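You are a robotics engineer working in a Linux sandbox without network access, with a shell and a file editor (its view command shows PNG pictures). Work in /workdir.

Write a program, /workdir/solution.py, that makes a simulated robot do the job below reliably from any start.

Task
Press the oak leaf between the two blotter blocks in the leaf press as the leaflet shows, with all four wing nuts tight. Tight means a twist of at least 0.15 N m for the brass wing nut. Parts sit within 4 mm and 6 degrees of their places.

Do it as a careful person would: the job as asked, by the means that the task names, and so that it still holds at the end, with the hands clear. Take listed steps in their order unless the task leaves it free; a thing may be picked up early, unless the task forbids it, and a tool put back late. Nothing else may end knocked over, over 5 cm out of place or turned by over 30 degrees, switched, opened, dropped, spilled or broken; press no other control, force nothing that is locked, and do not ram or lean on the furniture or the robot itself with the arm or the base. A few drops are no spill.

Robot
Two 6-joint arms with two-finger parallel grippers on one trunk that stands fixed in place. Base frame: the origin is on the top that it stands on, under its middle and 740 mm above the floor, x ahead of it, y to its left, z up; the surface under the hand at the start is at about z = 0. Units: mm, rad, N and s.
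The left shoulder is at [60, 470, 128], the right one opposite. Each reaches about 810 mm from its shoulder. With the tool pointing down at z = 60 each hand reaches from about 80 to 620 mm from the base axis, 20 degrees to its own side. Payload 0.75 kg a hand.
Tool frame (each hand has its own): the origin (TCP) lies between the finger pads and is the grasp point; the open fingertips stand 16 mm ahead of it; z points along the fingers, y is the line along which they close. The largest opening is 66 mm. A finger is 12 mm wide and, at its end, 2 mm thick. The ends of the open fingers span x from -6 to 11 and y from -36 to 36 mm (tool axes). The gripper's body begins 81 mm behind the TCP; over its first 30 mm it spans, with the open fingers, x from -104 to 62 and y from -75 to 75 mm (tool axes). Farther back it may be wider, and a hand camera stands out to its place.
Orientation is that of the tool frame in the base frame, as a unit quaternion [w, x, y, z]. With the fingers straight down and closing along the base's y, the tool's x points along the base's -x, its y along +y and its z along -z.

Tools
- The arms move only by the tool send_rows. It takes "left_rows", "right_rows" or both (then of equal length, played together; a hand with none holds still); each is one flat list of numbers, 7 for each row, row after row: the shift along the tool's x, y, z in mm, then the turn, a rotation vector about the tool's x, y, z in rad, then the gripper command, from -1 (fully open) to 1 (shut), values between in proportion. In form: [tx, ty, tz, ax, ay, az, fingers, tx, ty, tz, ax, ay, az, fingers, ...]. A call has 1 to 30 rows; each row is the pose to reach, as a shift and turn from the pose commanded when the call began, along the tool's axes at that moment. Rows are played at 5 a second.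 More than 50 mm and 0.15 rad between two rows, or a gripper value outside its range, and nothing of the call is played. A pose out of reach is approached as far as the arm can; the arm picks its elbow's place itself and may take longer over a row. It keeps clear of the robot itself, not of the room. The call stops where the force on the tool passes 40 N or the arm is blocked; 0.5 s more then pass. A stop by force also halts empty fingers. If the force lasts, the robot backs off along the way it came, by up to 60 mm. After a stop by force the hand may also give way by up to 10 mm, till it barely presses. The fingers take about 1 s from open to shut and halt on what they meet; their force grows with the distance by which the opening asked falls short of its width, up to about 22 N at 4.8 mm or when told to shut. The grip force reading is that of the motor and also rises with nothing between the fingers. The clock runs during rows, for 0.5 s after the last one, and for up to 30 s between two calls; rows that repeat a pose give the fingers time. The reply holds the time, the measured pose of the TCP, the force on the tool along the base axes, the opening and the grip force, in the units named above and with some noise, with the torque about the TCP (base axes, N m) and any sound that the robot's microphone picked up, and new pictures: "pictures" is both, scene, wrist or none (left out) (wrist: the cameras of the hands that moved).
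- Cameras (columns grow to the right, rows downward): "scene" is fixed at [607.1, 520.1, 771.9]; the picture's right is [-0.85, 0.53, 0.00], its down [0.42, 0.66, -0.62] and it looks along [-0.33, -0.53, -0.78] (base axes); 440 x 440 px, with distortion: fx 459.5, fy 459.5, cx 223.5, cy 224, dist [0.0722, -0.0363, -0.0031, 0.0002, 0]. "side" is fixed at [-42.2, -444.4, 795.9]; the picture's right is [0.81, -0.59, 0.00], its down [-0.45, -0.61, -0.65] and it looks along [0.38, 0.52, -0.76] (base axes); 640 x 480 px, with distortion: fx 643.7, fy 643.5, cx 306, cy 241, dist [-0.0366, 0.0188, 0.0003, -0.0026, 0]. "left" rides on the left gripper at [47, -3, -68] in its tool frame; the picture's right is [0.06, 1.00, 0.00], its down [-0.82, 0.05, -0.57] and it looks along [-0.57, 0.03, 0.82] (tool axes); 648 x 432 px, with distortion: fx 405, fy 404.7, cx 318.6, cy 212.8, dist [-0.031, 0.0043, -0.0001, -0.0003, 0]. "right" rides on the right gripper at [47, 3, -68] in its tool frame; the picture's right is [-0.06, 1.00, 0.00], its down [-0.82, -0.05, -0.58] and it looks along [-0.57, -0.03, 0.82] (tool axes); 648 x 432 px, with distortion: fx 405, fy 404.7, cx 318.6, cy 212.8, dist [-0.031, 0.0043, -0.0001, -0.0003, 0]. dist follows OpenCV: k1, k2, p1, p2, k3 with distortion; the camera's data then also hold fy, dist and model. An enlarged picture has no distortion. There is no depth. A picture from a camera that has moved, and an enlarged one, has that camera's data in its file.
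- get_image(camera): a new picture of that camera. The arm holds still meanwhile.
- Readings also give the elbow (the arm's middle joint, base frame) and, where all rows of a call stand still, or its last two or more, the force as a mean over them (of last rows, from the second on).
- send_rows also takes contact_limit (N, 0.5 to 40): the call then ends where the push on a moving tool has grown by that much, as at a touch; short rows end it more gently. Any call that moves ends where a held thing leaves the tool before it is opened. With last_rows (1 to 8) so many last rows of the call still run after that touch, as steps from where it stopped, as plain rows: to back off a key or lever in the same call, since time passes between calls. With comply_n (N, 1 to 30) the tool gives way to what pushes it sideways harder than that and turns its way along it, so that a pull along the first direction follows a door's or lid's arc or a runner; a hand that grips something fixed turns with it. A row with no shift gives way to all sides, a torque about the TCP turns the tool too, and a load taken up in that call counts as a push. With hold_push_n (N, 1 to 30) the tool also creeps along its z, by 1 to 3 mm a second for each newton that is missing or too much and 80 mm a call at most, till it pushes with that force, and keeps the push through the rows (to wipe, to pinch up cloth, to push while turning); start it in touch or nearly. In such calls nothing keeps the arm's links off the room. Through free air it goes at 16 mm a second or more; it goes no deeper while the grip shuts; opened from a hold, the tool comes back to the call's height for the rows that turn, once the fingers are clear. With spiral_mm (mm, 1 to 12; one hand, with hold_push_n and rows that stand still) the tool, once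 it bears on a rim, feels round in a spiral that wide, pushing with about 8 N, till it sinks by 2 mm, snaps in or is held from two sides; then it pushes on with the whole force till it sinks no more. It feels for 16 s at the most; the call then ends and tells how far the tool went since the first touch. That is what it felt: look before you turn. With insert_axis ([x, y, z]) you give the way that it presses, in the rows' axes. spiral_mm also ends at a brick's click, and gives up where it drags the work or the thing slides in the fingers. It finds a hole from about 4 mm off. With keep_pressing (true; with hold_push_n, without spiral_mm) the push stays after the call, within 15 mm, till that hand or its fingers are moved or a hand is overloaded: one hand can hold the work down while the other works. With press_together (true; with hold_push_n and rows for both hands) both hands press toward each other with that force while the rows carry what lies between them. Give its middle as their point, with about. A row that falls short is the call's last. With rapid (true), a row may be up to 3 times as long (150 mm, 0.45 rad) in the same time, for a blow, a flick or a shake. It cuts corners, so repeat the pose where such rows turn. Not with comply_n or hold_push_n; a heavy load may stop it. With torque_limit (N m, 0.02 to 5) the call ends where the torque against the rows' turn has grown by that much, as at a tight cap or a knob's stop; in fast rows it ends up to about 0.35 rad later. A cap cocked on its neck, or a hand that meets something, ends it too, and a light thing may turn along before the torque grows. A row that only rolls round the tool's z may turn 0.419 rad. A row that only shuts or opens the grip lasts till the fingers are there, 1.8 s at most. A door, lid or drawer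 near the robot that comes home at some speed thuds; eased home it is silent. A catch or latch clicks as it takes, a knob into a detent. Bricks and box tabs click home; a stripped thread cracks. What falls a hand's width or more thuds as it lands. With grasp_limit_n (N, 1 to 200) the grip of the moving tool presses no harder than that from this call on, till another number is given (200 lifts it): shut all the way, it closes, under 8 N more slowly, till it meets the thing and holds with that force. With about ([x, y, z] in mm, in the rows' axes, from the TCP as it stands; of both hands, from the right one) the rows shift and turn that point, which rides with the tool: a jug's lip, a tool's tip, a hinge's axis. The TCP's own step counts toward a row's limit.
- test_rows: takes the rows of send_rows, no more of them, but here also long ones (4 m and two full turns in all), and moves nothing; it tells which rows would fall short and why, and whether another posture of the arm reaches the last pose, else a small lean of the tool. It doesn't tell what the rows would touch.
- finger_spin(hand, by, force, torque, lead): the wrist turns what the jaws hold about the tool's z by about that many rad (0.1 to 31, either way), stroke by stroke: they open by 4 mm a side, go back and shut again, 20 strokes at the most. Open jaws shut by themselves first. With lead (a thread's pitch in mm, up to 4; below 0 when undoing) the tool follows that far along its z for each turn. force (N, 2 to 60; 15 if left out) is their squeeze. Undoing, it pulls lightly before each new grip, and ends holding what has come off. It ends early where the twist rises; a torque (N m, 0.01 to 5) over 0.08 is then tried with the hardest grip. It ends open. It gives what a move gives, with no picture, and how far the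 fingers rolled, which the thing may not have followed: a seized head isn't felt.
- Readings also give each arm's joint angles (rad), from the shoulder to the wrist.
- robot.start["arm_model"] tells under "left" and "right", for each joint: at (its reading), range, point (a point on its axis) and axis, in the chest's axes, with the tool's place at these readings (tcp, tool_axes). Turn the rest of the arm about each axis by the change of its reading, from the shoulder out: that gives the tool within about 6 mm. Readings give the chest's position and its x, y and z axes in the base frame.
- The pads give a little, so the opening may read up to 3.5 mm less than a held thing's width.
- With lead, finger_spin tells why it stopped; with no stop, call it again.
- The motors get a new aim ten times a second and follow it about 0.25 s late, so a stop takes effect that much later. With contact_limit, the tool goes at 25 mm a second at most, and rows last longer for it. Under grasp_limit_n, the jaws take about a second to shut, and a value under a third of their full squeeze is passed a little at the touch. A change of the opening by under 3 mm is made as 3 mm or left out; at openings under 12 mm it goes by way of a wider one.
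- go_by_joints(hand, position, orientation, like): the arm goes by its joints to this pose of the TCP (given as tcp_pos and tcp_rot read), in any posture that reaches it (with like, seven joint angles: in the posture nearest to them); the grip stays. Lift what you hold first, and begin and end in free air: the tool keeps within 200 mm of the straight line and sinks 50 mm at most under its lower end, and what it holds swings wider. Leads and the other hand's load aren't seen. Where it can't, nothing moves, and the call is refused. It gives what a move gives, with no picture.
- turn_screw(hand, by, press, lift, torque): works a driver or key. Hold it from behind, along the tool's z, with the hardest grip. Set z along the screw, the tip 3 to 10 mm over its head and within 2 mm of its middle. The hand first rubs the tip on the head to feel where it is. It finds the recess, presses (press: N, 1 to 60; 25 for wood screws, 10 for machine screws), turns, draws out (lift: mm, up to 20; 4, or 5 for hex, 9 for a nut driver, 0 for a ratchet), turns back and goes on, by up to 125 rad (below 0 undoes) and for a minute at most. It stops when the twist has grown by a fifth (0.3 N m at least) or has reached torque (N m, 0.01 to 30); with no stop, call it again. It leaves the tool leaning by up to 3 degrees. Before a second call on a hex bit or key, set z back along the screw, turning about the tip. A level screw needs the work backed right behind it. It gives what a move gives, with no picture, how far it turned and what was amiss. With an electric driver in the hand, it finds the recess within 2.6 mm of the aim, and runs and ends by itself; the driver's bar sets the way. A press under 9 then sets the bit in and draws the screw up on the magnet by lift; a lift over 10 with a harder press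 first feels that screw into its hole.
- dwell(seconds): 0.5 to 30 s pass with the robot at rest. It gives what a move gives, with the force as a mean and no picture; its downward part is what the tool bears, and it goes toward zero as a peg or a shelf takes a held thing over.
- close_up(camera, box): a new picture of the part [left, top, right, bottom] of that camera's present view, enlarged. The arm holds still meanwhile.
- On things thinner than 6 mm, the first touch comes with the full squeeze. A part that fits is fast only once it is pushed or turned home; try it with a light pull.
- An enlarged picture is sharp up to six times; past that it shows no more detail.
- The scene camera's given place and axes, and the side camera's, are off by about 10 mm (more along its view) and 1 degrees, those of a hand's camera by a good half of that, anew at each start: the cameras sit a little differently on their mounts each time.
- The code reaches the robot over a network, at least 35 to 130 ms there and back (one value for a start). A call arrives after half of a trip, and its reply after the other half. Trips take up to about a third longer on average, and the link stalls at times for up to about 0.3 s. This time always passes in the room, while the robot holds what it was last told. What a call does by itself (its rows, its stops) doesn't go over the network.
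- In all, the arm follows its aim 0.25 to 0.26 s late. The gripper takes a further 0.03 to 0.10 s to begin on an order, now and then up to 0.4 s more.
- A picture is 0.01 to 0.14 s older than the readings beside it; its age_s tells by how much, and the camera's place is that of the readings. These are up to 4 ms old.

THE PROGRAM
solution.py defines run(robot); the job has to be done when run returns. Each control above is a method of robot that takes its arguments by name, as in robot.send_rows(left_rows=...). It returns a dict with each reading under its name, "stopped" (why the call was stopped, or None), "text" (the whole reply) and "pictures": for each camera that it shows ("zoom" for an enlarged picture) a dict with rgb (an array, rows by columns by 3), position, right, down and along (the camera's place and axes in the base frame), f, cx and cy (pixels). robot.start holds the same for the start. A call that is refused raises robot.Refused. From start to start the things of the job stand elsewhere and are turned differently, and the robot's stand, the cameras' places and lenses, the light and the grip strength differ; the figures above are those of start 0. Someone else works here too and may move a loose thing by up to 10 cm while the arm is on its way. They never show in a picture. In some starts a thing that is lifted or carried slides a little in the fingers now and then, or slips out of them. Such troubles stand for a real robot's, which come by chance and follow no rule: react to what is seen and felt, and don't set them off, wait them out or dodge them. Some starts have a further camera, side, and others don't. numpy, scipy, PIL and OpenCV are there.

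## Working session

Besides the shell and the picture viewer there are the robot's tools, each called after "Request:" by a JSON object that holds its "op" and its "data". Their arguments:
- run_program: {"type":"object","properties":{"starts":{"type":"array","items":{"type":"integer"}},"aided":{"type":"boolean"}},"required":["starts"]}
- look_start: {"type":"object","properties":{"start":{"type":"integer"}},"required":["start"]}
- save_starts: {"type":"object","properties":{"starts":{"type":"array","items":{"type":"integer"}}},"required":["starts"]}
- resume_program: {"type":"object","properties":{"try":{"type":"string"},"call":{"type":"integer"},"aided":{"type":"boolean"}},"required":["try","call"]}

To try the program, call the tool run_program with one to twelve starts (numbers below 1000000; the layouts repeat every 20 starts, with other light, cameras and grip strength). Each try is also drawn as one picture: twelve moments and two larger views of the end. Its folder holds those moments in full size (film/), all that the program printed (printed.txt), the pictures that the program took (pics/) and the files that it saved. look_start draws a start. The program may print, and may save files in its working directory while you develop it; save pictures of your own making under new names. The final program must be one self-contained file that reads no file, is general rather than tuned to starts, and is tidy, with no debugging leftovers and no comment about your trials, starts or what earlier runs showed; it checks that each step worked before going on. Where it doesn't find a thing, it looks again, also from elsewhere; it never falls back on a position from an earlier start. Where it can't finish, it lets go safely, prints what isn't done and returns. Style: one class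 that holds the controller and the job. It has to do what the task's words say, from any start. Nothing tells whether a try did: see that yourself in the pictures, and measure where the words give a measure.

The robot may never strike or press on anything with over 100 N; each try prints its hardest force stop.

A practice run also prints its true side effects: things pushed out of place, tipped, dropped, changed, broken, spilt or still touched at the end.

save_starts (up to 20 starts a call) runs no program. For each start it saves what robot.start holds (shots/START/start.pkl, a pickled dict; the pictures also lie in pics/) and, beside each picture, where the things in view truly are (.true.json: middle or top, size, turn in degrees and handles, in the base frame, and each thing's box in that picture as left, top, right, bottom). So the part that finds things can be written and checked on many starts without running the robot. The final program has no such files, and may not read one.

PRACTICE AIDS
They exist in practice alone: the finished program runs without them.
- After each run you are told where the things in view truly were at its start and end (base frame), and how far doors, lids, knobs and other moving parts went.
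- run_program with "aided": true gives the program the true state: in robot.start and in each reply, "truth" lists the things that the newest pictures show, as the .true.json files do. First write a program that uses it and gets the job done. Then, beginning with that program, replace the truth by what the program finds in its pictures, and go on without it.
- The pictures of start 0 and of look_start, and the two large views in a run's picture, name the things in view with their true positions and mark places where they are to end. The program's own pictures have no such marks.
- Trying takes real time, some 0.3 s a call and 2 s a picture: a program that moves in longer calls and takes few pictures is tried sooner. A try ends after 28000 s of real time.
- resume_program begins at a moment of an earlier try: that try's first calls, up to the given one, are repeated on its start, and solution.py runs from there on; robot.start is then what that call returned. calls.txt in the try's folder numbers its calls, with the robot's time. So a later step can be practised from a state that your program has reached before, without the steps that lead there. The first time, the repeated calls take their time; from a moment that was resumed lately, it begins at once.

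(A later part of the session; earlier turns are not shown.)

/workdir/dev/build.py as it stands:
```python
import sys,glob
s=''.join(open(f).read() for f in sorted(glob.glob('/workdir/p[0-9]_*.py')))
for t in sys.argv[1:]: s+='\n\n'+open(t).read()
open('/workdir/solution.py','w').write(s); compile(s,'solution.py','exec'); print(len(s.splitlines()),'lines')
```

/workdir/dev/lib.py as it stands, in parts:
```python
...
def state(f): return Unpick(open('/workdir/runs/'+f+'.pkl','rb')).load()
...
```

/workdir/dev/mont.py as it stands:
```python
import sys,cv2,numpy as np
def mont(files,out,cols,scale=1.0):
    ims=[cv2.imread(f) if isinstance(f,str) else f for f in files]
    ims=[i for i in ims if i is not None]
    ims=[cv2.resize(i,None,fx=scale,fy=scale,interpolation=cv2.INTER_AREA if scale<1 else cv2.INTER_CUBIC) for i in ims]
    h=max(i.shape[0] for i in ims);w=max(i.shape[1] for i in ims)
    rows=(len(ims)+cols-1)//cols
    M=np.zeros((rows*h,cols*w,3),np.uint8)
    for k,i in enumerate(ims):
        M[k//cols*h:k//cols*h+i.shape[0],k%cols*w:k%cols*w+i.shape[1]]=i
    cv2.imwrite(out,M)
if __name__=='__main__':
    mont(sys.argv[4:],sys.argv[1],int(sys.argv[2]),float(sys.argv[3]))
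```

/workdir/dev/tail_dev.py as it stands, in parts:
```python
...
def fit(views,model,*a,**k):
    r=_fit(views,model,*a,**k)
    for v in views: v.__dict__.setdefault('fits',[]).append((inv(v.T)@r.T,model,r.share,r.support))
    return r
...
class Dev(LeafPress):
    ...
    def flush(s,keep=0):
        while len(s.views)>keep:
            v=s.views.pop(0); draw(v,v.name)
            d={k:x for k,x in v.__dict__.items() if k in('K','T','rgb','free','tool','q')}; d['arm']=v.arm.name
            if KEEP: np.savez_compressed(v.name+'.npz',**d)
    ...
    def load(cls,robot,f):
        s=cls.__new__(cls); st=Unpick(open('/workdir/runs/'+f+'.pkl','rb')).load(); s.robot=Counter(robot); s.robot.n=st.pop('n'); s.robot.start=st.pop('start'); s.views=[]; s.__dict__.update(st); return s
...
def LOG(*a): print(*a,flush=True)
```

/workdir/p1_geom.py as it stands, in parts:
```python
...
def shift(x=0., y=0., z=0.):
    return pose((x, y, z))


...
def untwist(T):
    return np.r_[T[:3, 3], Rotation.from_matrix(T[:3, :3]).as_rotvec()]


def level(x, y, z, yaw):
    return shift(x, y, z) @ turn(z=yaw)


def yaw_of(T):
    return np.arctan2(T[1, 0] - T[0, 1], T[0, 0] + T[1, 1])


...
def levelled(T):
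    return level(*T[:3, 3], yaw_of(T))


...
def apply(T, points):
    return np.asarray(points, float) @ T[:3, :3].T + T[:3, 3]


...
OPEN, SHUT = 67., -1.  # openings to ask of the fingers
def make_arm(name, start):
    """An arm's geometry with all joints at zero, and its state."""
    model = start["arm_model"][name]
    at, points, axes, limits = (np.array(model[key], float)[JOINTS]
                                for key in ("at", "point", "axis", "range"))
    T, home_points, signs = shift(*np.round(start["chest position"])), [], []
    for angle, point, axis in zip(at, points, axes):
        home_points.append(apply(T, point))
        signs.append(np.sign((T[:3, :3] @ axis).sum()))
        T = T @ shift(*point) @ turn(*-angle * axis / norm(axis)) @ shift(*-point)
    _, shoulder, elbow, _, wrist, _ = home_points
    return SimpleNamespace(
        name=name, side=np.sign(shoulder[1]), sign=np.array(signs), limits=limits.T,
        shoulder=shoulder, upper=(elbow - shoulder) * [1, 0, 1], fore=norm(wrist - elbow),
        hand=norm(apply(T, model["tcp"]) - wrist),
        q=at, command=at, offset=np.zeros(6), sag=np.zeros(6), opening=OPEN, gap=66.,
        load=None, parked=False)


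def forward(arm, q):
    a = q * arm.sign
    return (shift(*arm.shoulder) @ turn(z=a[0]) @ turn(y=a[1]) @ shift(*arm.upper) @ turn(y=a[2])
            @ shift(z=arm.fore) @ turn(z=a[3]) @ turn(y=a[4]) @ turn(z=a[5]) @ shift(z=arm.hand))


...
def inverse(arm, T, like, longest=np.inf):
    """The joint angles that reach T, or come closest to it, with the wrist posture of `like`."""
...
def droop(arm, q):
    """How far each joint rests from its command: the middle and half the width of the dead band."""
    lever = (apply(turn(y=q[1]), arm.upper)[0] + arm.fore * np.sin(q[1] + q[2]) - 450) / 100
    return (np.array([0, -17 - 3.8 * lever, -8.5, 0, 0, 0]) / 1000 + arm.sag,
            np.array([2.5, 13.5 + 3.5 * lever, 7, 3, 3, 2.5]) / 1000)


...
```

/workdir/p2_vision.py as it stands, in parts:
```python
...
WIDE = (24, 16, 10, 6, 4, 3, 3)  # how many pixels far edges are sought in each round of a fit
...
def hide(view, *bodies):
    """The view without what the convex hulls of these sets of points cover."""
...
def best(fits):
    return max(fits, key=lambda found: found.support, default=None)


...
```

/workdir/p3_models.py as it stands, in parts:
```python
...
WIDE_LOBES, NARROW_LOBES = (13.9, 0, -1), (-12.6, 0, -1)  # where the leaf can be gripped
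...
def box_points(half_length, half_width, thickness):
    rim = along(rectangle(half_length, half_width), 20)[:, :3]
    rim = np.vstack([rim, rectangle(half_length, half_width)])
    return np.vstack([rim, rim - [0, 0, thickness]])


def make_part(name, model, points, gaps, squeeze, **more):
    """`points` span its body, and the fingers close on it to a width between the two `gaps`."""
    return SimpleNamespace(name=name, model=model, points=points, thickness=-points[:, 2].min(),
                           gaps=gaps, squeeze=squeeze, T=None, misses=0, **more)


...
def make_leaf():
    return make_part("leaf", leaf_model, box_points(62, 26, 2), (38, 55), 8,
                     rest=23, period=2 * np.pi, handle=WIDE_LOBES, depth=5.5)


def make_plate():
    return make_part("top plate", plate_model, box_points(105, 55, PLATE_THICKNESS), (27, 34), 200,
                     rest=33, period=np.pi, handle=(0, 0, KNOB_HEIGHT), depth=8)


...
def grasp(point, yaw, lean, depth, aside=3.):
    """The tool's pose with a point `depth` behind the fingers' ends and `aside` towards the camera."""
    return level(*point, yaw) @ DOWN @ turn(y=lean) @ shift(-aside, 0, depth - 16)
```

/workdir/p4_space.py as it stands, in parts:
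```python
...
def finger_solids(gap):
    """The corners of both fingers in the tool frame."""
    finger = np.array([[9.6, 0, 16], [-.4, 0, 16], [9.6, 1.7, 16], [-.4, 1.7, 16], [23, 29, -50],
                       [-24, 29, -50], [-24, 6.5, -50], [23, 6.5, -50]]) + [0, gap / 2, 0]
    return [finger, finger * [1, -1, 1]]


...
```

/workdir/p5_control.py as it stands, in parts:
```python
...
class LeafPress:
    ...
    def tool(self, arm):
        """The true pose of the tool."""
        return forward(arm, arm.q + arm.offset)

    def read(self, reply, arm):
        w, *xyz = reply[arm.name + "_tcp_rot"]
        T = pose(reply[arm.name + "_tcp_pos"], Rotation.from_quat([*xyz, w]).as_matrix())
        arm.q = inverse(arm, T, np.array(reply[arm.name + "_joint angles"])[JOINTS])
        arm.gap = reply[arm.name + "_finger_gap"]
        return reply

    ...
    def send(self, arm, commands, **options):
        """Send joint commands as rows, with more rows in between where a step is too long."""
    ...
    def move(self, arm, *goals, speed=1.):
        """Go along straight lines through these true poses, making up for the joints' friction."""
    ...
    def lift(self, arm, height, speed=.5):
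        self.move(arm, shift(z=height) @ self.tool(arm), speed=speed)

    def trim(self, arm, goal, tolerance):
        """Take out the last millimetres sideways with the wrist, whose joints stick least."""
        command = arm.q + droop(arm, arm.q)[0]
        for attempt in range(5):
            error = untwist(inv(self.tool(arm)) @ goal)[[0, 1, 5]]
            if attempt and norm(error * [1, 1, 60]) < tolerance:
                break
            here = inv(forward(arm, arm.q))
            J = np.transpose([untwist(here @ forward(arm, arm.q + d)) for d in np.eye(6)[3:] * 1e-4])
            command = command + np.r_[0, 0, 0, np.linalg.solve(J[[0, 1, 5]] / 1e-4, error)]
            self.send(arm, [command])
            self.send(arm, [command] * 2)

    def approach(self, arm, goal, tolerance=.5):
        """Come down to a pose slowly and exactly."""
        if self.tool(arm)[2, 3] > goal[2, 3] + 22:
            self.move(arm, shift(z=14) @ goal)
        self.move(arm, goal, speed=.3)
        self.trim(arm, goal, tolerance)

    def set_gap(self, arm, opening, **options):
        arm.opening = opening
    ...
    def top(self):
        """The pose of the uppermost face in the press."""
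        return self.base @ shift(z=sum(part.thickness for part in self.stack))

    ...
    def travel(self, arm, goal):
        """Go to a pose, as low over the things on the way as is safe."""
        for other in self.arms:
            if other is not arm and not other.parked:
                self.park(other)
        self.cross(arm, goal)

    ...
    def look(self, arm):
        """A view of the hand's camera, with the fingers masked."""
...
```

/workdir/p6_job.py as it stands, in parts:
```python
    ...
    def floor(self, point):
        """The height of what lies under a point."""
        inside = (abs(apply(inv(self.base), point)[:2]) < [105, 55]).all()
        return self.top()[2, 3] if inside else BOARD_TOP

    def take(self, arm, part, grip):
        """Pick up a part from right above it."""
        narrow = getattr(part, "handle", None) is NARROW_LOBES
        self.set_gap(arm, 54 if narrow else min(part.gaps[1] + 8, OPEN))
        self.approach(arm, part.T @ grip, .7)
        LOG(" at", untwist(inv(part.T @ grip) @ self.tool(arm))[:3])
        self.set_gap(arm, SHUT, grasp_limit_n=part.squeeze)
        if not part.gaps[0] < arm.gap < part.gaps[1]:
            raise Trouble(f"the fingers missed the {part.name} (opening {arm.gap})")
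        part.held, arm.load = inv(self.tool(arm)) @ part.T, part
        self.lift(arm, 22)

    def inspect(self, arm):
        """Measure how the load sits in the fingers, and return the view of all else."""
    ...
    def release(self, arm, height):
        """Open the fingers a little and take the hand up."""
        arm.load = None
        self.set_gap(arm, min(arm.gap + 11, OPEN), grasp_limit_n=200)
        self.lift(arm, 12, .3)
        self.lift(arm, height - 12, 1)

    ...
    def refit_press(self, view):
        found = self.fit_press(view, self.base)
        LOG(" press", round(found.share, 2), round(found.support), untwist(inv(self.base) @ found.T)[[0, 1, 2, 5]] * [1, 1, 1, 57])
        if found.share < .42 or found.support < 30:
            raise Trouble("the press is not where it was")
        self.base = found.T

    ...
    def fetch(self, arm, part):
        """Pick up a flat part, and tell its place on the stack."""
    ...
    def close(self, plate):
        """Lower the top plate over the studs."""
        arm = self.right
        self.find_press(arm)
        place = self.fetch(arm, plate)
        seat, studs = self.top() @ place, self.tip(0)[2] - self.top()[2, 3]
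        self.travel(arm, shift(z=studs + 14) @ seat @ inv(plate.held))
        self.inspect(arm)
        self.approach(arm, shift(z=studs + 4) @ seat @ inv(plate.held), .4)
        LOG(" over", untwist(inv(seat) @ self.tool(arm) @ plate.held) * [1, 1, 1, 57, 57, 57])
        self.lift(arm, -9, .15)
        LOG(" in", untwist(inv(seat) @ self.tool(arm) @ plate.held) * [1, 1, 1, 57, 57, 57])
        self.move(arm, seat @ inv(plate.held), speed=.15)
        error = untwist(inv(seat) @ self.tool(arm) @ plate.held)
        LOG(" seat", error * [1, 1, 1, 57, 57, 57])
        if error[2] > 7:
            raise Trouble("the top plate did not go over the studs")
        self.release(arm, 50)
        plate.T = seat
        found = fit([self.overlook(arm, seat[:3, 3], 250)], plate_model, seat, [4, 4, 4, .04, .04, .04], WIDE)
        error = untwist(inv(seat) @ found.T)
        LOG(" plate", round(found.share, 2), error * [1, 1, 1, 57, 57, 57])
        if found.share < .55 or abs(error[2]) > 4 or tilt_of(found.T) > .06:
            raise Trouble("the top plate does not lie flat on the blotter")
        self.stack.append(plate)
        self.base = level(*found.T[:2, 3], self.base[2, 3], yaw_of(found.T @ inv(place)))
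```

Request:
{"op": "run_program", "data": {"starts": [4,9,19,0]}}

```text
start 4: the program ran to its end; ended at 311 s after 196 calls; force stops 0; side effects: none; picture: runs/027_start4/film.png
truly, at the start (base frame, mm): leaf press base middle [297.0, 29.0, 40.0], turned 25.0 degrees; blotter block middle [210.0, 220.0, 26.0], turned -90.0 degrees; blotter block middle [390.0, 220.0, 26.0], turned -90.0 degrees; orange oak leaf middle [300.0, 225.0, 22.0], turned -90.0 degrees; press top plate middle [230.0, -255.0, 43.0], turned -90.0 degrees; brass wing nut middle [335.0, -215.0, 20.0], turned -90.0 degrees; brass wing nut middle [405.0, -215.0, 20.0], turned -90.0 degrees; brass wing nut middle [335.0, -295.0, 20.0], turned -90.0 degrees; brass wing nut middle [405.0, -295.0, 20.0], turned -90.0 degrees; press parts board middle [305.0, -15.0, 11.0], turned -90.0 degrees; leaf press leaflet middle [561.0, 4.0, 133.0], turned -89.0 degrees
truly, at the end (base frame, mm): leaf press base middle [297.0, 29.0, 40.0], turned 25.0 degrees; blotter block middle [298.0, 30.0, 44.0], turned 25.0 degrees; blotter block middle [297.0, 29.0, 33.0], turned 26.0 degrees; orange oak leaf middle [293.0, 28.0, 39.0], turned 25.0 degrees; press top plate middle [297.0, 30.0, 72.0], turned -155.0 degrees; brass wing nut middle [335.0, -215.0, 20.0], turned -90.0 degrees; brass wing nut middle [405.0, -215.0, 20.0], turned -90.0 degrees; brass wing nut middle [335.0, -295.0, 20.0], turned -90.0 degrees; brass wing nut middle [405.0, -295.0, 20.0], turned -90.0 degrees; press parts board middle [305.0, -15.0, 11.0], turned -90.0 degrees; striped runner middle [341.0, 479.0, 15.0], its own corners [[341.0, 455.0, 1.0], [194.0, 528.0, 25.0], [211.0, 397.0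, 1.0], [498.0, 447.0, 1.0]], 25% lying open; leaf press leaflet middle [561.0, 4.0, 133.0], turned -89.0 degrees
misfit0 0.47518536202946754 11 [294.42  24.73  30.46  24.52   0.  ]
misfit 0.4752573026904479 11 [294.41  24.72  30.46  24.52   0.  ]
saved cal call 32 t 83.4
lower blotter [389.11 214.37  31.58  89.45   0.96]
 refit 1.0 63 [ 0.72 -0.18 -0.47 -0.21  0.17  0.01]
 at [-0.11  0.41  0.09]
 held lower blotter 0.98 [ 0.75 -0.12  0.37  0.01  0.03  0.09] 55.4
 aside 1.0 32 [ 2.14 -1.93 -0.18]
 held lower blotter 1.0 [-0.13  0.04 -0.04 -0.13 -0.04 -0.01] 55.4
 press 0.87 60 [-1.04  0.21 -0.99  0.02]
 put [-0.43 -0.16 -1.01 -0.32 -0.14  0.08]
 press 0.95 121 [-0.09 -0.09  0.11 -0.01]
 check 1.0 [-0.76 -0.27  0.01 -0.  ]
leaf [299.47 215.31  26.32 -90.55   0.2 ]
 refit 0.87 93 [-1.78 -0.19 -0.12  0.09  0.39 -0.14]
 at [-0.32 -0.34 -0.83]
 held leaf 0.64 [-0.34 -0.3  -0.3   0.16  0.17  0.44] 51.3
 aside 1.0 14 [ 0.19  0.71 -0.48]
 held leaf 0.69 [ 0.03 -0.01  0.05  0.04  0.49 -0.04] 51.3
 press 0.9 87 [-0.02  0.3  -0.43 -0.04]
 put [ 0.15 -0.12 -0.82 -0.06  0.1  -0.05]
 press 0.95 120 [-0.24 -0.56 -0.01  0.05]
 check 0.95 [0.74 3.71 2.55 0.05]
TROUBLE the leaf does not sit in its place 84
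leaf [293.51  28.47  42.43  24.6    0.44]
 refit 0.87 119 [-1.4  -0.12  0.44  0.16  0.68 -0.04]
 at [ 0.69  0.33 -1.79]
 held leaf 0.69 [-0.21  0.8  -0.39  0.27  0.19 -0.4 ] 42.9
 aside 1.0 13 [ 0.91 -0.19 -0.26]
 held leaf 0.67 [ 0.02 -0.11  0.15  0.17  0.46 -0.2 ] 42.9
 press 0.92 73 [ 0.06  0.09  0.21 -0.06]
 put [-0.21  0.12  2.24 -0.02  0.65  0.05]
 press 0.95 134 [ 0.11 -0.05 -0.18  0.05]
 check 0.94 [0.14 0.03 2.11 0.07]
upper blotter [208.69 216.53  29.85  89.64   0.8 ]
 refit 1.0 62 [ 0.53 -0.52  0.63 -0.04  0.11 -0.16]
 at [-0.51 -0.42 -1.66]
 held upper blotter 0.94 [-0.18  0.34  0.63  0.11  0.02  0.01] 55.4
 aside 1.0 17 [ 0.77 -0.13 -0.19]
 held upper blotter 0.96 [-0.07  0.03 -0.04 -0.14 -0.02 -0.01] 55.4
 press 0.89 72 [ 0.28  0.1   0.09 -0.01]
 put [ 0.19  0.67 -1.04  0.2   0.03  0.  ]
 press 0.95 128 [-0.38 -0.1   0.08 -0.01]
 check 1.0 [-0.21  0.65 -0.03 -0.05]
 find press 0.97 179 [294.7   24.8   30.98  24.56   0.  ]
top plate [ 224.53 -258.97   34.47   89.39    0.98]
 refit 0.68 99 [-0.92  0.35 -0.41 -0.07 -0.49  0.02]
 at [-0.34  0.13 -0.72]
 held top plate 0.78 [-0.26  0.28 -0.51 -0.11 -0.78 -0.3 ] 31.3
 over [ 0.24  0.59 18.63 -1.32 -0.93  0.11]
 in [-0.72  0.23  6.08 -1.52 -0.78  0.03]
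 seat [-1.56  1.09 -1.33 -0.27  0.15  0.16]
 plate 0.74 [-0.12  0.82  0.34 -0.33  0.04  0.09]
saved closed call 196 t 311.1

start 9: the program ran to its end; ended at 257 s after 143 calls; force stops 0; side effects: none; picture: runs/027_start9/film.png
truly, at the start (base frame, mm): leaf press base middle [255.0, 85.0, 40.0], turned -90.0 degrees; blotter block middle [210.0, 320.0, 26.0], turned -90.0 degrees; blotter block middle [390.0, 320.0, 26.0], turned -90.0 degrees; orange oak leaf middle [300.0, 325.0, 22.0], turned -90.0 degrees; press top plate middle [230.0, -155.0, 43.0], turned -90.0 degrees; brass wing nut middle [335.0, -115.0, 20.0], turned -90.0 degrees; brass wing nut middle [405.0, -115.0, 20.0], turned -90.0 degrees; brass wing nut middle [335.0, -195.0, 20.0], turned -90.0 degrees; brass wing nut middle [423.0, -216.0, 16.0], turned -118.0 degrees; press parts board middle [305.0, 85.0, 11.0], turned -90.0 degrees; leaf press leaflet middle [566.0, 109.0, 133.0], turned -91.0 degrees
truly, at the end (base frame, mm): leaf press base middle [256.0, 87.0, 40.0], turned -90.0 degrees; blotter block middle [257.0, 88.0, 44.0], turned -90.0 degrees; blotter block middle [256.0, 88.0, 33.0], turned -90.0 degrees; orange oak leaf middle [257.0, 91.0, 39.0], turned -90.0 degrees; press top plate middle [256.0, 86.0, 72.0], turned -90.0 degrees; brass wing nut middle [335.0, -115.0, 20.0], turned -90.0 degrees; brass wing nut middle [405.0, -115.0, 20.0], turned -90.0 degrees; brass wing nut middle [335.0, -195.0, 20.0], turned -90.0 degrees; brass wing nut middle [423.0, -216.0, 16.0], turned -118.0 degrees; press parts board middle [305.0, 85.0, 11.0], turned -90.0 degrees; striped runner middle [341.0, 580.0, 15.0], its own corners [[341.0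, 555.0, 1.0], [194.0, 628.0, 25.0], [211.0, 497.0, 1.0], [498.0, 548.0, 1.0]], 25% lying open; leaf press leaflet middle [566.0, 109.0, 133.0], turned -91.0 degrees
misfit0 0.557124060657287 11 [253.63  84.9   30.    89.48   0.  ]
misfit 0.5546785242919773 11 [253.63  84.9   29.99  89.48   0.  ]
saved cal call 34 t 92.2
lower blotter [389.79 318.93  30.56  89.5    2.06]
 refit 1.0 57 [ 0.74 -0.15 -0.46 -0.13  0.22  0.05]
 at [ 0.58  0.12 -0.41]
 held lower blotter 1.0 [-0.16 -0.37  0.44 -0.6   0.26  0.09] 55.4
 aside 0.99 32 [-0.96 -1.88  0.06]
 held lower blotter 0.98 [ 0.29  0.08  0.12  0.05 -0.03 -0.01] 55.4
 press 0.92 72 [ 1.37 -0.22 -1.12  0.07]
 put [ 0.43 -0.02 -0.43  0.2  -0.15  0.2 ]
 press 0.97 121 [-0.28 -0.02 -0.06  0.01]
 check 1.0 [ 0.78 -0.17  0.12  0.  ]
leaf [300.36 319.35  25.28 -90.46   0.54]
 refit 0.84 79 [-2.02 -0.58 -0.15  0.14  0.17 -0.04]
 at [-0.25 -0.04 -0.32]
 held leaf 0.75 [-0.28  0.31  0.31  0.2   1.1   0.29] 51.2
 aside 0.98 17 [-0.19  0.42  0.03]
 held leaf 0.77 [-0.09 -0.02  0.17  0.16  0.17 -0.03] 51.2
 press 0.95 91 [ 0.21 -0.39  0.71 -0.16]
 put [-0.38 -0.31 -0.06 -0.11  0.02  0.09]
 press 0.97 118 [-0.43  0.53 -0.71  0.18]
 check 0.97 [ 0.49  0.79  1.97 -0.21]
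upper blotter [209.26 320.69  28.65  88.94   0.94]
 refit 1.0 58 [-0.01 -0.99  1.55 -0.09  0.27  0.62]
 at [ 0.59  0.02 -1.01]
 held upper blotter 0.96 [-0.41 -0.19 -0.26 -0.48  0.23  0.15] 55.4
 aside 0.99 17 [-0.45 -0.04  0.28]
 held upper blotter 0.96 [ 0.32  0.07  0.16  0.01  0.01 -0.03] 55.4
 press 0.96 76 [ 0.38 -0.06 -0.09 -0.05]
 put [ 0.22 -0.33  0.09 -0.13 -0.    0.07]
 press 0.97 126 [-0.43  0.12  0.27  0.03]
 check 1.0 [ 0.82 -0.31  0.03  0.08]
 find press 0.95 231 [253.51  84.78  30.54  89.48   0.  ]
top plate [ 227.44 -154.64   34.15   89.51    0.49]
 refit 0.88 90 [-0.92  0.42 -0.04  0.55 -0.24  0.16]
 at [ 0.17 -0.1  -0.46]
 held top plate 0.86 [-1.08  0.6   0.48  0.49 -0.55 -0.34] 31.1
 over [ 2.39 -0.86 19.2  -0.4  -0.37 -0.03]
 in [ 0.88  0.11  5.58 -0.07  0.18 -0.17]
 seat [-0.57  0.54  0.1   0.01  0.27 -0.08]
 plate 0.76 [ 1.27 -0.68  0.    0.05  0.09  0.03]
saved closed call 143 t 257.1

start 19: the program ran to its end; ended at 316 s after 192 calls; force stops 0; side effects: none; picture: runs/027_start19/film.png
truly, at the start (base frame, mm): leaf press base middle [251.0, 67.0, 40.0], turned 104.0 degrees; blotter block middle [212.0, 284.0, 26.0], turned -91.0 degrees; blotter block middle [392.0, 280.0, 26.0], turned -91.0 degrees; orange oak leaf middle [302.0, 287.0, 22.0], turned -91.0 degrees; press top plate middle [221.0, -191.0, 43.0], turned -91.0 degrees; brass wing nut middle [327.0, -154.0, 20.0], turned -91.0 degrees; brass wing nut middle [397.0, -155.0, 20.0], turned -91.0 degrees; brass wing nut middle [312.0, -249.0, 16.0], turned -128.0 degrees; brass wing nut middle [392.0, -263.0, 16.0], turned -113.0 degrees; press parts board middle [302.0, 47.0, 11.0], turned -91.0 degrees; leaf press leaflet middle [575.0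, 35.0, 133.0], turned -90.0 degrees
truly, at the end (base frame, mm): leaf press base middle [251.0, 69.0, 40.0], turned 104.0 degrees; blotter block middle [253.0, 70.0, 44.0], turned -77.0 degrees; blotter block middle [251.0, 68.0, 33.0], turned -76.0 degrees; orange oak leaf middle [251.0, 73.0, 39.0], turned -76.0 degrees; press top plate middle [252.0, 68.0, 72.0], turned -76.0 degrees; brass wing nut middle [327.0, -154.0, 20.0], turned -91.0 degrees; brass wing nut middle [397.0, -155.0, 20.0], turned -91.0 degrees; brass wing nut middle [312.0, -249.0, 16.0], turned -128.0 degrees; brass wing nut middle [392.0, -263.0, 16.0], turned -113.0 degrees; press parts board middle [302.0, 47.0, 11.0], turned -91.0 degrees; striped runner middle [341.0, 530.0, 15.0], its own corners [[341.0, 505.0, 1.0], [194.0, 578.0, 25.0], [211.0, 447.0, 1.0], [498.0, 498.0, 1.0]], 25% lying open; leaf press leaflet middle [575.0, 35.0, 133.0], turned -90.0 degrees
misfit0 0.754633749000908 11 [251.35  68.49  29.26 104.59   0.  ]
misfit 0.7570182077589982 11 [251.35  68.49  29.26 104.59   0.  ]
saved cal call 33 t 85.2
lower blotter [389.25 283.1   30.43  89.44   6.78]
 refit 1.0 59 [ 0.57 -0.86 -0.77 -0.1   0.13 -0.13]
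 at [-0.05  0.24 -0.82]
 held lower blotter 1.0 [-0.05 -0.17  0.32 -0.23  0.35 -0.01] 55.5
 aside 1.0 35 [-2.8  -2.08  0.1 ]
 held lower blotter 0.98 [ 0.11  0.06  0.12 -0.06 -0.08  0.04] 55.5
 press 0.88 71 [ 0.05  0.35 -1.16 -0.1 ]
 put [ 0.06  0.05  0.12  0.05 -0.12  0.14]
 press 0.97 117 [ 0.49 -0.25  0.07  0.06]
 check 1.0 [-0.36  0.01  0.77  0.15]
leaf [299.97 284.52  23.97 -90.63   0.7 ]
 refit 0.78 77 [-0.74 -0.1   0.84  0.25  0.54 -0.06]
 at [-0.45  0.52 -0.88]
 held leaf 0.77 [-0.64 -0.27 -0.3   0.47  0.93 -0.39] 51.3
 aside 1.0 21 [0.57 1.08 0.28]
 held leaf 0.81 [-0.05  0.04  0.02 -0.2   0.16  0.01] 51.3
 press 0.91 86 [-0.12  0.31 -0.38 -0.06]
 put [ 0.1   0.    0.13 -0.44  0.15 -0.2 ]
 press 0.96 118 [ 0.31 -0.04  0.45  0.08]
 check 0.96 [ 0.66 -0.01  1.27 -0.36]
upper blotter [211.46 285.05  30.3   89.5    4.82]
 refit 1.0 59 [ 0.68  1.46 -0.6  -0.07  0.24 -0.2 ]
 at [-0.11  0.17 -0.99]
 held upper blotter 0.96 [-0.47 -0.44  0.1  -0.21  0.33 -0.29] 55.5
 aside 1.0 19 [-0.74 -0.05  0.2 ]
 held upper blotter 0.94 [-0.03  0.05  0.11 -0.03 -0.13  0.05] 55.5
 press 0.91 70 [ 0.22  0.02 -0.34 -0.05]
 put [ 0.44 -0.21 -0.21 -0.21 -0.01  0.02]
 press 0.97 129 [-0.39 -0.28  0.39  0.02]
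 check 1.0 [ 1.01 -0.03  0.66  0.04]
 find press 0.93 225 [251.75  68.35  28.88 104.55   0.  ]
top plate [ 224.55 -191.32   31.29   89.65    0.65]
 refit 0.81 97 [-0.93  1.58  1.58  0.34 -0.16 -0.2 ]
 at [-0.73 -0.16 -0.73]
 held top plate 0.78 [ 0.97 -0.51 -1.36  0.07 -0.46  0.05] 31.2
 over [ 1.51 -0.38 21.3   0.14 -0.58  0.04]
 in [ 2.02 -0.44 21.36 -0.23 -1.09  0.  ]
 seat [ 3.05 -1.   20.25 -0.9  -1.59  0.17]
TROUBLE the top plate did not go over the studs 143
 find press 0.93 226 [252.05  68.69  28.59 104.57   0.  ]
top plate [ 222.88 -193.43   34.94   89.54    0.95]
 refit 0.8 98 [ 0.36  1.05 -3.18 -0.14 -0.3   0.48]
 at [ 0.16 -0.2   0.04]
 held top plate 0.78 [-0.09  0.21 -0.2   0.11 -0.61 -0.09] 31.2
 over [ 2.17 -0.72 20.58  0.35 -0.28  0.05]
 in [ 1.04 -0.01  6.17  0.56  0.09 -0.17]
 seat [-0.75 -0.48 -0.3   0.18  0.28 -0.15]
 plate 0.72 [ 0.22 -1.27  1.4   0.25 -0.33 -0.27]
saved closed call 192 t 315.7

start 0: the program ran to its end; ended at 294 s after 147 calls; force stops 0; side effects: none; picture: runs/027_start0/film.png
truly, at the start (base frame, mm): leaf press base middle [333.0, 8.0, 40.0], turned 13.0 degrees; blotter block middle [268.0, 281.0, 26.0], turned -91.0 degrees; blotter block middle [448.0, 279.0, 26.0], turned -91.0 degrees; orange oak leaf middle [358.0, 285.0, 22.0], turned -91.0 degrees; press top plate middle [282.0, -194.0, 43.0], turned -91.0 degrees; brass wing nut middle [388.0, -155.0, 20.0], turned -91.0 degrees; brass wing nut middle [458.0, -156.0, 20.0], turned -91.0 degrees; brass wing nut middle [387.0, -235.0, 20.0], turned -91.0 degrees; brass wing nut middle [457.0, -236.0, 20.0], turned -91.0 degrees; press parts board middle [360.0, 45.0, 11.0], turned -91.0 degrees; leaf press leaflet middle [618.0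, 46.0, 133.0], turned -90.0 degrees
truly, at the end (base frame, mm): leaf press base middle [308.0, -15.0, 40.0], turned 12.0 degrees; blotter block middle [309.0, -17.0, 34.0], turned 13.0 degrees; blotter block middle [448.0, 279.0, 26.0], turned -91.0 degrees; orange oak leaf middle [210.0, -40.0, 32.0], turned -172.0 degrees; press top plate middle [282.0, -194.0, 43.0], turned -90.0 degrees; brass wing nut middle [388.0, -155.0, 20.0], turned -91.0 degrees; brass wing nut middle [458.0, -156.0, 20.0], turned -91.0 degrees; brass wing nut middle [387.0, -235.0, 20.0], turned -91.0 degrees; brass wing nut middle [457.0, -236.0, 20.0], turned -91.0 degrees; striped runner middle [391.0, 529.0, 15.0], its own corners [[391.0, 505.0, 1.0], [244.0, 578.0, 25.0], [261.0, 447.0, 1.0], [548.0, 497.0, 1.0]], 25% lying open; press parts board middle [360.0, 45.0, 11.0], turned -91.0 degrees
misfit0 0.4429007947437119 11 [327.21   7.66  30.12  13.14   0.  ]
misfit 0.4421607237013832 11 [327.18   7.65  30.12  13.14   0.  ]
saved cal call 33 t 85.9
pull [-24. -20.   0.] 2 right 609.5703922949399
 short [-4.86  0.67  0.  ]
 short [1.87 1.39 0.  ]
 find press 0.97 269 [302.61 -15.11  30.05  12.2    0.  ]
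lower blotter [261.93 279.57  30.24  89.37   4.27]
 refit 1.0 57 [ 1.61 -0.05  0.34 -0.22  0.21  0.01]
 at [-0.61  0.22 -0.43]
 held lower blotter 0.99 [-0.47 -0.62 -5.39 -0.1   0.02 -0.09] 55.3
 aside 1.0 20 [ 0.62 -0.78 -0.35]
 held lower blotter 0.98 [ 0.28 -0.01  0.08 -0.06  0.08 -0.  ] 55.3
 press 0.91 78 [-0.81 -0.12 -0.94  0.02]
 put [-0.22 -0.07 -1.14 -0.03 -0.12 -0.02]
 press 0.97 126 [ 0.23 -0.03 -0.02 -0.06]
 check 1.0 [ 0.   -0.16  0.94  0.06]
leaf [352.5  278.54  25.57 -90.63   0.52]
 refit 0.84 78 [-1.73 -0.29 -0.46  0.39  0.1  -0.07]
 at [-0.63 -0.31 -1.4 ]
 held leaf 0.78 [-6.32 -0.2  -1.15  1.12 -1.48 -1.  ] 51.4
 aside 0.76 15 [-0.02 -0.79  1.67]
 held leaf 0.77 [-0.04 -0.02  0.07  0.08  0.08  0.  ] 51.4
 press 0.59 53 [ 1.19  0.22 -0.75 -0.  ]
 put [ 0.23  0.22  0.45  0.07  0.24 -0.09]
 press 0.72 88 [ 0.21 -0.06  0.65  0.  ]
 check 0.93 [1.11 3.6  1.04 0.93]
TROUBLE the leaf does not sit in its place 104
leaf [ 301.59  -19.17   37.87 -166.98    0.71]
 refit 0.94 72 [ 0.49 -0.03  3.75 -0.11 -0.22  0.01]
 at [-0.37 -0.13 -3.06]
TROUBLE the fingers missed the leaf (opening 0.0) 124
leaf [ 294.68  -23.48   37.91 -165.26    0.82]
 refit 0.88 110 [-1.27  0.48  3.34 -0.02  0.03 -0.01]
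 at [ 0.2  -0.65 -1.52]
TROUBLE the fingers missed the leaf (opening 0.0) 141
saved closed call 147 t 293.6
```

```bash
cd /workdir && cat > dev/tx.py <<'E'
import sys,re
run,a,b,arm=sys.argv[1],int(sys.argv[2]),int(sys.argv[3]),sys.argv[4]
for t in open('/workdir/runs/%s/texts.txt'%run).read().split('## ')[1:]:
    n=int(t.split()[0])
    if a<=n<=b:
        L=t.strip().split('\n'); keep=[l.replace(arm+'_','').replace('finger_','').replace('wrist_','') for l in L[1:] if not re.match('(left|right)_',l) and 'joints allow' not in l or l.startswith(arm) and not any(k in l for k in ('tcp_rot','joint','mean'))]
        print(L[0][:70],'|',' '.join(keep)[:420])
E
python3 dev/tx.py 027_start4 70 85 left;  python3 dev/tx.py 027_start0 92 105 left; python3 dev/mont.py /tmp/m.png 2 1.0 $(ls runs/027_start4/v0{7,8}*.jpg | head -3 | tail -2) $(ls runs/027_start0/v{09,10}*.jpg | tail -2)
```

```text
70 send_rows {} [2]  | time: 144.9 tcp_pos: [300.8, 204.5, 34.8] force: [-0.4, 0.7, -1.0] torque: [-0.08, -0.17, -0.04] gap: 62.3 force: 0.0
71 send_rows {'grasp_limit_n': 8} [2]  | time: 146.7 tcp_pos: [301.1, 204.7, 34.9] force: [-0.9, 0.6, 0.3] torque: [-0.09, -0.2, -0.01] gap: 51.3 force: 9.0
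72 send_rows {} [3]  | time: 147.8 tcp_pos: [301.4, 205.2, 56.9] force: [0.5, 0.0, -7.8] torque: [-0.35, -0.16, 0.03] gap: 51.3 force: 9.4
73 send_rows {} [26]  | time: 153.7 tcp_pos: [291.6, 86.8, 97.1] force: [-3.9, 7.2, -0.6] torque: [-0.06, 0.02, 0.05] gap: 51.3 force: 8.7
74 get_image {'camera': 'left'} []  | taken
75 send_rows {} [9]  | time: 156.8 tcp_pos: [314.1, 37.2, 62.4] force: [0.7, -2.5, 4.4] torque: [0.25, 0.22, 0.05] gap: 51.3 force: 8.5
76 get_image {'camera': 'left'} []  | taken
77 send_rows {} [2]  | time: 158.2 tcp_pos: [314.8, 37.6, 53.7] force: [3.2, -3.7, 8.9] torque: [0.37, 0.39, 0.04] gap: 51.3 force: 8.8
78 send_rows {} [1]  | time: 159.0 tcp_pos: [314.8, 37.5, 53.7] force: [4.1, -6.7, 1.5] torque: [0.4, 0.12, -0.03] gap: 51.3 force: 8.7
79 send_rows {} [2]  | time: 159.9 tcp_pos: [314.9, 37.3, 53.7] force: [4.3, -6.4, -0.3] torque: [0.4, 0.13, -0.04] gap: 51.3 force: 8.9
80 send_rows {'grasp_limit_n': 200} [2]  | time: 161.1 tcp_pos: [314.7, 37.3, 53.7] force: [-3.0, 2.7, -1.7] torque: [-0.36, -0.18, 0.0] gap: 61.5 force: 0.1
81 send_rows {} [3]  | time: 162.3 tcp_pos: [314.1, 37.6, 65.0] force: [0.9, -1.2, -8.1] torque: [-0.32, -0.15, 0.0] gap: 61.5 force: 0.1
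82 send_rows {} [3]  | time: 163.4 tcp_pos: [314.4, 37.0, 107.1] force: [0.5, -0.9, -5.5] torque: [-0.27, -0.16, 0.04] gap: 61.5 force: 0.0
83 send_rows {} [2]  | time: 164.6 tcp_pos: [314.4, 36.8, 109.4] force: [4.7, -9.4, -2.3] torque: [0.33, 0.13, 0.02] gap: 66.1 force: 0.1
84 get_image {'camera': 'left'} []  | taken
85 go_by_joints {'hand': 'left', 'position': [315.54148903889654, 34.8 | time: 165.6 tcp_pos: [314.7, 36.3, 109.6] force: [5.8, -11.7, 2.3] torque: [0.36, 0.1, 0.0] gap: 66.1 force: 0.1
92 send_rows {} [3]  | time: 190.5 tcp_pos: [358.2, 258.8, 56.8] force: [0.2, -0.4, -6.9] torque: [-0.24, -0.26, 0.03] gap: 51.5 force: 6.6
93 send_rows {} [18]  | time: 194.8 tcp_pos: [275.6, 29.9, 96.5] force: [-5.0, 11.3, -1.9] torque: [-0.32, -0.11, 0.01] gap: 51.4 force: 6.5
94 get_image {'camera': 'left'} []  | taken
95 send_rows {} [10]  | time: 198.1 tcp_pos: [281.2, -24.8, 58.7] force: [-3.3, 9.2, 0.5] torque: [-0.23, 0.04, 0.01] gap: 51.4 force: 6.5
96 get_image {'camera': 'left'} []  | taken
97 send_rows {} [2]  | time: 200.2 tcp_pos: [281.6, -25.9, 53.3] force: [1.8, -4.4, 8.8] torque: [0.18, 0.16, 0.02] gap: 51.2 force: 6.8
98 send_rows {} [1]  | time: 201.0 tcp_pos: [281.6, -26.2, 53.4] force: [1.4, -3.7, 1.7] torque: [0.21, 0.13, 0.02] gap: 51.4 force: 6.3
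99 send_rows {} [2]  | time: 201.9 tcp_pos: [281.7, -26.2, 53.5] force: [0.8, -3.2, 0.4] torque: [0.23, 0.12, 0.02] gap: 51.4 force: 6.7
100 send_rows {'grasp_limit_n': 200} [2]  | time: 203.1 tcp_pos: [281.8, -26.7, 52.9] force: [3.6, -8.3, 0.5] torque: [-0.03, 0.05, 0.01] gap: 61.3 force: 0.1
101 send_rows {} [3]  | time: 204.3 tcp_pos: [281.9, -27.0, 65.4] force: [3.2, -7.3, -3.9] torque: [-0.07, -0.14, 0.0] gap: 61.5 force: 0.1
102 send_rows {} [3]  | time: 205.5 tcp_pos: [283.3, -26.7, 107.9] force: [0.9, -2.2, -6.3] torque: [-0.25, -0.25, -0.01] gap: 61.5 force: 0.1
103 send_rows {} [2]  | time: 206.5 tcp_pos: [283.8, -26.5, 108.5] force: [3.0, -6.6, -4.8] torque: [-0.1, 0.09, -0.02] gap: 65.9 force: 0.0
104 get_image {'camera': 'left'} []  | taken
105 go_by_joints {'hand': 'left', 'position': [284.57953468307306, -28 | time: 207.6 tcp_pos: [284.0, -26.9, 109.0] force: [5.0, -12.7, 2.9] torque: [0.29, 0.17, -0.01] gap: 65.9 force: 0.0
```

View /tmp/m.png

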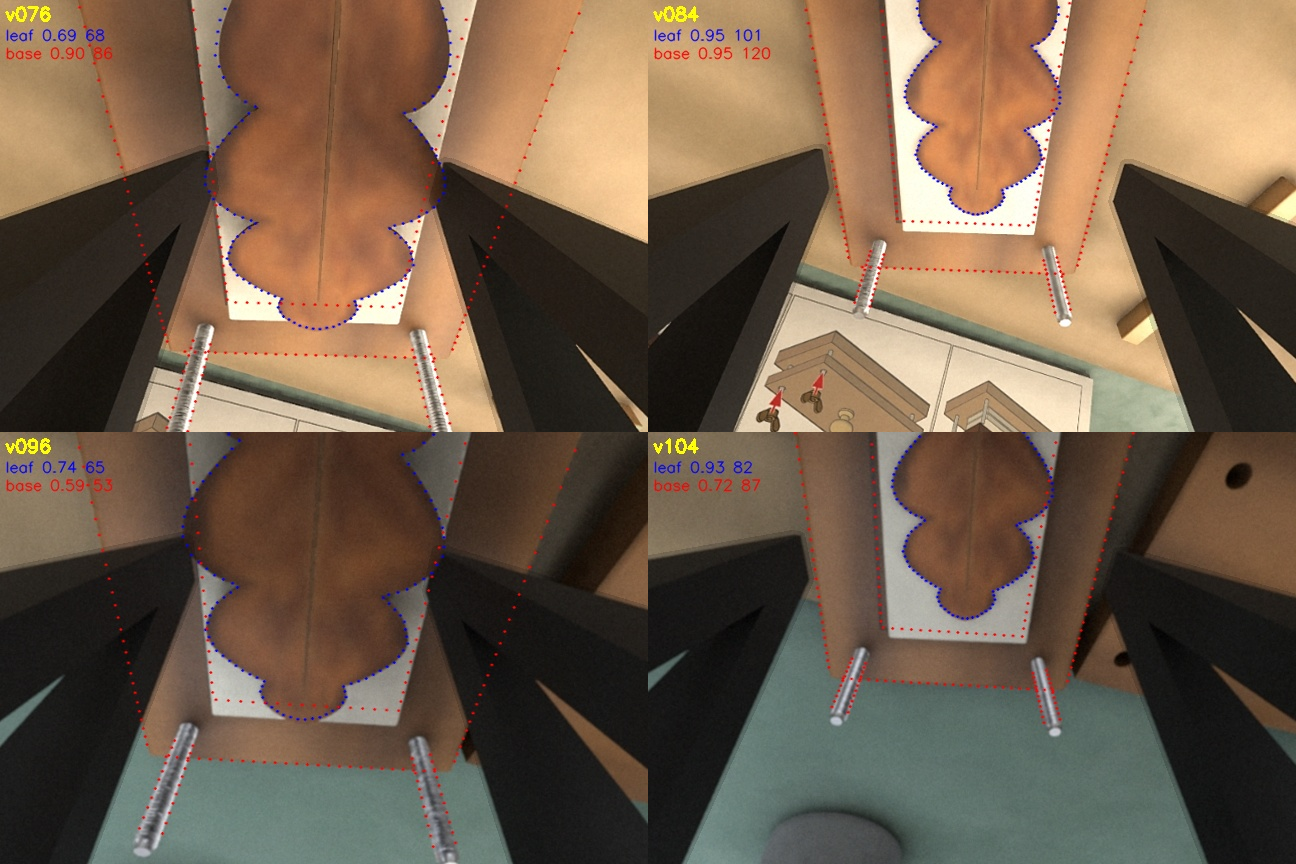

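```bash
cd /workdir && python3 - <<'E'
s=open('p5_control.py').read()
a=s.index('    def trim('); b=s.index('    def approach(')
s=s[:a]+'''    def trim(self, arm, goal, tolerance):
        """Take out the last millimetres sideways with the wrist, whose joints stick least."""
        def miss(q):
            T = forward(arm, q + arm.offset)
            return np.r_[goal[:2, 3] - T[:2, 3], 60 * yaw_of(goal @ inv(T))]

        command = arm.q + droop(arm, arm.q)[0]
        for attempt in range(5):
            error = miss(arm.q)
            if attempt and norm(error) < tolerance:
                break
            J = np.transpose([error - miss(arm.q + d) for d in np.eye(6)[3:] * 1e-4]) / 1e-4
            command = command + np.r_[0, 0, 0, np.linalg.solve(J.T @ J + 100 * np.eye(3), J.T @ error)]
            self.send(arm, [command])
            self.send(arm, [command] * 2)

'''+s[b:]
s=s.replace('''        self.trim(arm, goal, tolerance)

    def set_gap''','''        if tolerance:
            self.trim(arm, goal, tolerance)

    def set_gap''')
open('p5_control.py','w').write(s)
s=open('p1_geom.py').read()
s=s.replace('''    return (np.array([0, -17 - 3.8 * lever, -8.5, 0, 0, 0]) / 1000 + arm.sag,''','''    weight = arm.load.weight if arm.load else 0
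    return (np.array([0, -17 - 3.8 * lever - 4 * weight, -8.5 - 2.3 * weight, 0, 0, 0]) / 1000,''')
s=s.replace(" sag=np.zeros(6),","")
open('p1_geom.py','w').write(s)
s=open('p3_models.py').read()
s=s.replace("def make_part(name, model, points, gaps, squeeze, **more):","def make_part(name, model, points, gaps, squeeze, weight=0., **more):")
s=s.replace("gaps=gaps, squeeze=squeeze, T=None","gaps=gaps, squeeze=squeeze, weight=weight, T=None")
s=s.replace("(27, 34), 200,\n","(27, 34), 200, 1.4,\n")
open('p3_models.py','w').write(s)
s=open('p6_job.py').read()
s=s.replace('''        LOG(" at", untwist(inv(part.T @ grip) @ self.tool(arm))[:3])
''','''        if part.model is leaf_model and part.T[2, 3] < self.floor(part.T[:3, 3]) + 7:
            self.send(arm, [inverse(arm, shift(z=-PRESS) @ forward(arm, arm.command), arm.command)] * 3)
        LOG(" at", untwist(inv(part.T @ grip) @ self.tool(arm))[:3])
''')
s=s.replace('''        self.set_gap(arm, min(arm.gap + 11, OPEN), grasp_limit_n=200)
        self.lift(arm, 12, .3)''','''        gap = arm.gap
        for more in STEPS:
            self.set_gap(arm, min(gap + more, OPEN), grasp_limit_n=200)
        self.lift(arm, 12, .3)''')
s=s.replace("self.move(arm, seat @ inv(plate.held), speed=.15)","self.move(arm, shift(z=1.5) @ seat @ inv(plate.held), speed=.15)")
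s=s.replace("shift(z=studs + 14) @ seat","shift(z=studs + 16) @ seat").replace("shift(z=studs + 4) @ seat","shift(z=studs + 5) @ seat").replace("self.lift(arm, -9, .15)","self.lift(arm, -10, .15)")
open('p6_job.py','w').write(s)
E
cat > dev/tail_a.py <<'E'
PRESS=20; STEPS=[11]
def run(robot):
    global PRESS,STEPS,LOG,NARROW_LOBES
    import os
    k=os.getcwd().split('start')[-1]
    J=Dev.load(robot,'027_start%s/cal'%k); arm=J.left
    L=LOG; LOG=lambda *a: L(*a) if a[0] in (' at',) else None
    try:
        part=make_leaf(); place=J.fetch(arm,part)
        for k in range(14):
            STEPS=[[11],[4.5,11]][k%2]
            goal=J.top()@place
            J.travel(arm,shift(z=25)@goal@inv(part.held))
            J.refit_press(J.inspect(arm)); goal=J.top()@place
            lowest = apply(inv(part.held), np.vstack(finger_solids(arm.gap)))[:, 2].min()
            J.approach(arm,shift(z=max(2-lowest-2,6))@goal@inv(part.held))
            before=J.tool(arm)@part.held
            J.release(arm,45); J.set_gap(arm,OPEN)
            f=fit([J.look(arm)],part.model,goal,[4,4,3,.01,.01,.05],WIDE)
            print(STEPS,'lowest %.1f'%lowest,'shift',untwist(inv(before)@f.T)*[1,1,1,57,57,57],'z',f.T[2,3]-J.base[2,3])
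            part.T=levelled(f.T)
            J.take(arm,part,grasp(part.handle,np.pi*(inv(part.held)[0,0]>0),0,3,4))
    except Trouble as e: print('TROUBLE',e,J.robot.n)
    finally: J.flush()
E
python3 dev/build.py dev/tail_dev.py dev/tail_a.py
```

```text
1362 lines
```

Request:
{"op": "resume_program", "data": {"try": "027_start4", "call": 32}}

```text
start 4: the program ran to its end; ended at 134 s after 34 calls; force stops 0; side effects: press base is still touched; picture: runs/028_start4/film.png
truly, at the start (base frame, mm): leaf press base middle [297.0, 29.0, 40.0], turned 25.0 degrees; blotter block middle [210.0, 220.0, 26.0], turned -90.0 degrees; blotter block middle [390.0, 220.0, 26.0], turned -90.0 degrees; orange oak leaf middle [300.0, 225.0, 22.0], turned -90.0 degrees; press top plate middle [230.0, -255.0, 43.0], turned -90.0 degrees; brass wing nut middle [335.0, -215.0, 20.0], turned -90.0 degrees; brass wing nut middle [405.0, -215.0, 20.0], turned -90.0 degrees; brass wing nut middle [335.0, -295.0, 20.0], turned -90.0 degrees; brass wing nut middle [405.0, -295.0, 20.0], turned -90.0 degrees; press parts board middle [305.0, -15.0, 11.0], turned -90.0 degrees; leaf press leaflet middle [561.0, 4.0, 133.0], turned -89.0 degrees
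truly, at the end (base frame, mm): leaf press base middle [297.0, 29.0, 40.0], turned 25.0 degrees; blotter block middle [210.0, 220.0, 26.0], turned -90.0 degrees; blotter block middle [390.0, 220.0, 26.0], turned -90.0 degrees; orange oak leaf middle [294.0, 27.0, 30.0], turned 25.0 degrees; press top plate middle [230.0, -255.0, 43.0], turned -90.0 degrees; brass wing nut middle [335.0, -215.0, 20.0], turned -90.0 degrees; brass wing nut middle [405.0, -215.0, 20.0], turned -90.0 degrees; brass wing nut middle [335.0, -295.0, 20.0], turned -90.0 degrees; brass wing nut middle [405.0, -295.0, 20.0], turned -90.0 degrees; press parts board middle [305.0, -15.0, 11.0], turned -90.0 degrees; leaf press leaflet middle [561.0, 4.0, 133.0], turned -89.0 degrees; striped runner middle [341.0, 479.0, 15.0], its own corners [[341.0, 455.0, 1.0], [194.0, 528.0, 25.0], [211.0, 397.0, 1.0], [498.0, 447.0, 1.0]], 25% lying open
 at [-0.56  0.02 -0.35]
[11] lowest -6.7 shift [ 0.8   0.   -3.99 -0.11 -0.28 -0.67] z 3.671948719624787
 at [ 0.24 -2.59 -1.97]
TROUBLE the fingers missed the leaf (opening 60.6) 66
```

```bash
cd /workdir && cat > /tmp/a.py <<'E'
exec(open('/workdir/dev/lib.py').read())
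L0=LEAF.copy()
data=[]
for run,ck in (('024_start9',0),('024_start19',0),('024_start4',0),('027_start9',0),('027_start19',0),('027_start4',0),('027_start0',0)):
    st=state(run+'/closed'); base=st['base']
    for f in sorted(glob.glob('/workdir/runs/'+run+'/v*.npz')):
        v=load(f); p=v.tool[:3,3]
        if norm(p[:2]-base[:2,3])>30 or not 85<p[2]<125 or np.load(f)['arm']!='left': continue
        l=best(fit([v],leaf_model,base@level(0,0,11,y),[4,4,3,.01,.01,.05],WIDE) for y in (0,np.pi))
        if l.share<.85: continue
        a=fit([hide(v,apply(base@shift(z=9),box_points(74,28,9)))],base_model,base,[4,4,3,.01,.01,.05],WIDE)
        b=fit([hide(v,apply(l.T,np.c_[np.r_[L0,L0*[1,-1]],np.zeros(2*len(L0))]))],blotter_model,a.T@shift(z=9),[4,4,3,.003,.003,.05],WIDE)
        out=[]
        for sc in (1,1.01,1.02):
            LEAF=L0*sc
            l2=fit([v],leaf_model,a.T@level(*(inv(a.T)@l.T)[:3,3],yaw_of(inv(a.T)@l.T)),[4,4,5,.003,.003,.05],WIDE)
            out+=[(inv(a.T)@l2.T)[:3,3],round(l2.share,2)]
        LEAF=L0
        print(run,f[-8:-4],'blotter z %.2f'%(inv(a.T)@b.T)[2,3],*out)
E
python3 /tmp/a.py; python3 -c "
import json;[print(t) for t in json.load(open('/workdir/shots/4/pics/000_scene.true.json')) if 'leaf' in str(t) or 'blotter' in str(t)]" 2>&1 | cut -c1-400
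```

```text
024_start9 v116 blotter z 9.04 [ 1.52 -0.18 12.9 ] 0.99 [ 1.32 -0.16 11.48] 0.96 [ 1.03 -0.13 10.36] 0.94
024_start19 v087 blotter z 9.82 [ 0.95  1.56 12.12] 0.99 [ 0.69  1.53 10.63] 0.99 [0.43 1.56 9.53] 0.94
024_start4 v086 blotter z 8.96 [ 0.65 -0.52 13.09] 0.92 [ 0.87 -0.44 11.81] 0.91 [ 1.16 -0.45 10.62] 0.87
027_start9 v084 blotter z 9.02 [-0.51 -0.84 12.8 ] 0.98 [-0.7  -0.86 11.57] 0.99 [-0.99 -0.8  10.36] 0.95
027_start19 v083 blotter z 9.66 [-0.74 -0.16 12.01] 0.98 [-0.99 -0.23 10.54] 0.99 [-1.22 -0.22  9.49] 0.94
027_start4 v084 blotter z 8.98 [ 0.85  3.74 13.13] 0.92 [ 1.08  3.77 11.87] 0.91 [ 1.39  3.78 10.61] 0.88
027_start4 v093 blotter z 9.17 [ 0.79  3.67 12.68] 0.89 [ 1.33  3.72 11.53] 0.87 [ 1.91  3.76 10.37] 0.85
027_start4 v124 blotter z 8.85 [ 0.26  0.03 12.69] 0.94 [ 0.85  0.08 11.31] 0.96 [ 1.39  0.14 10.03] 0.96
027_start0 v104 blotter z 9.69 [-1.13 -3.62 11.94] 0.92 [-1.28 -3.76 10.45] 0.92 [-1.44 -3.76  9.31] 0.95
027_start0 v114 blotter z 9.82 [-1.72 -3.67 12.44] 0.94 [-1.26 -3.69 11.16] 0.94 [-1.1  -3.64 10.27] 0.92
```

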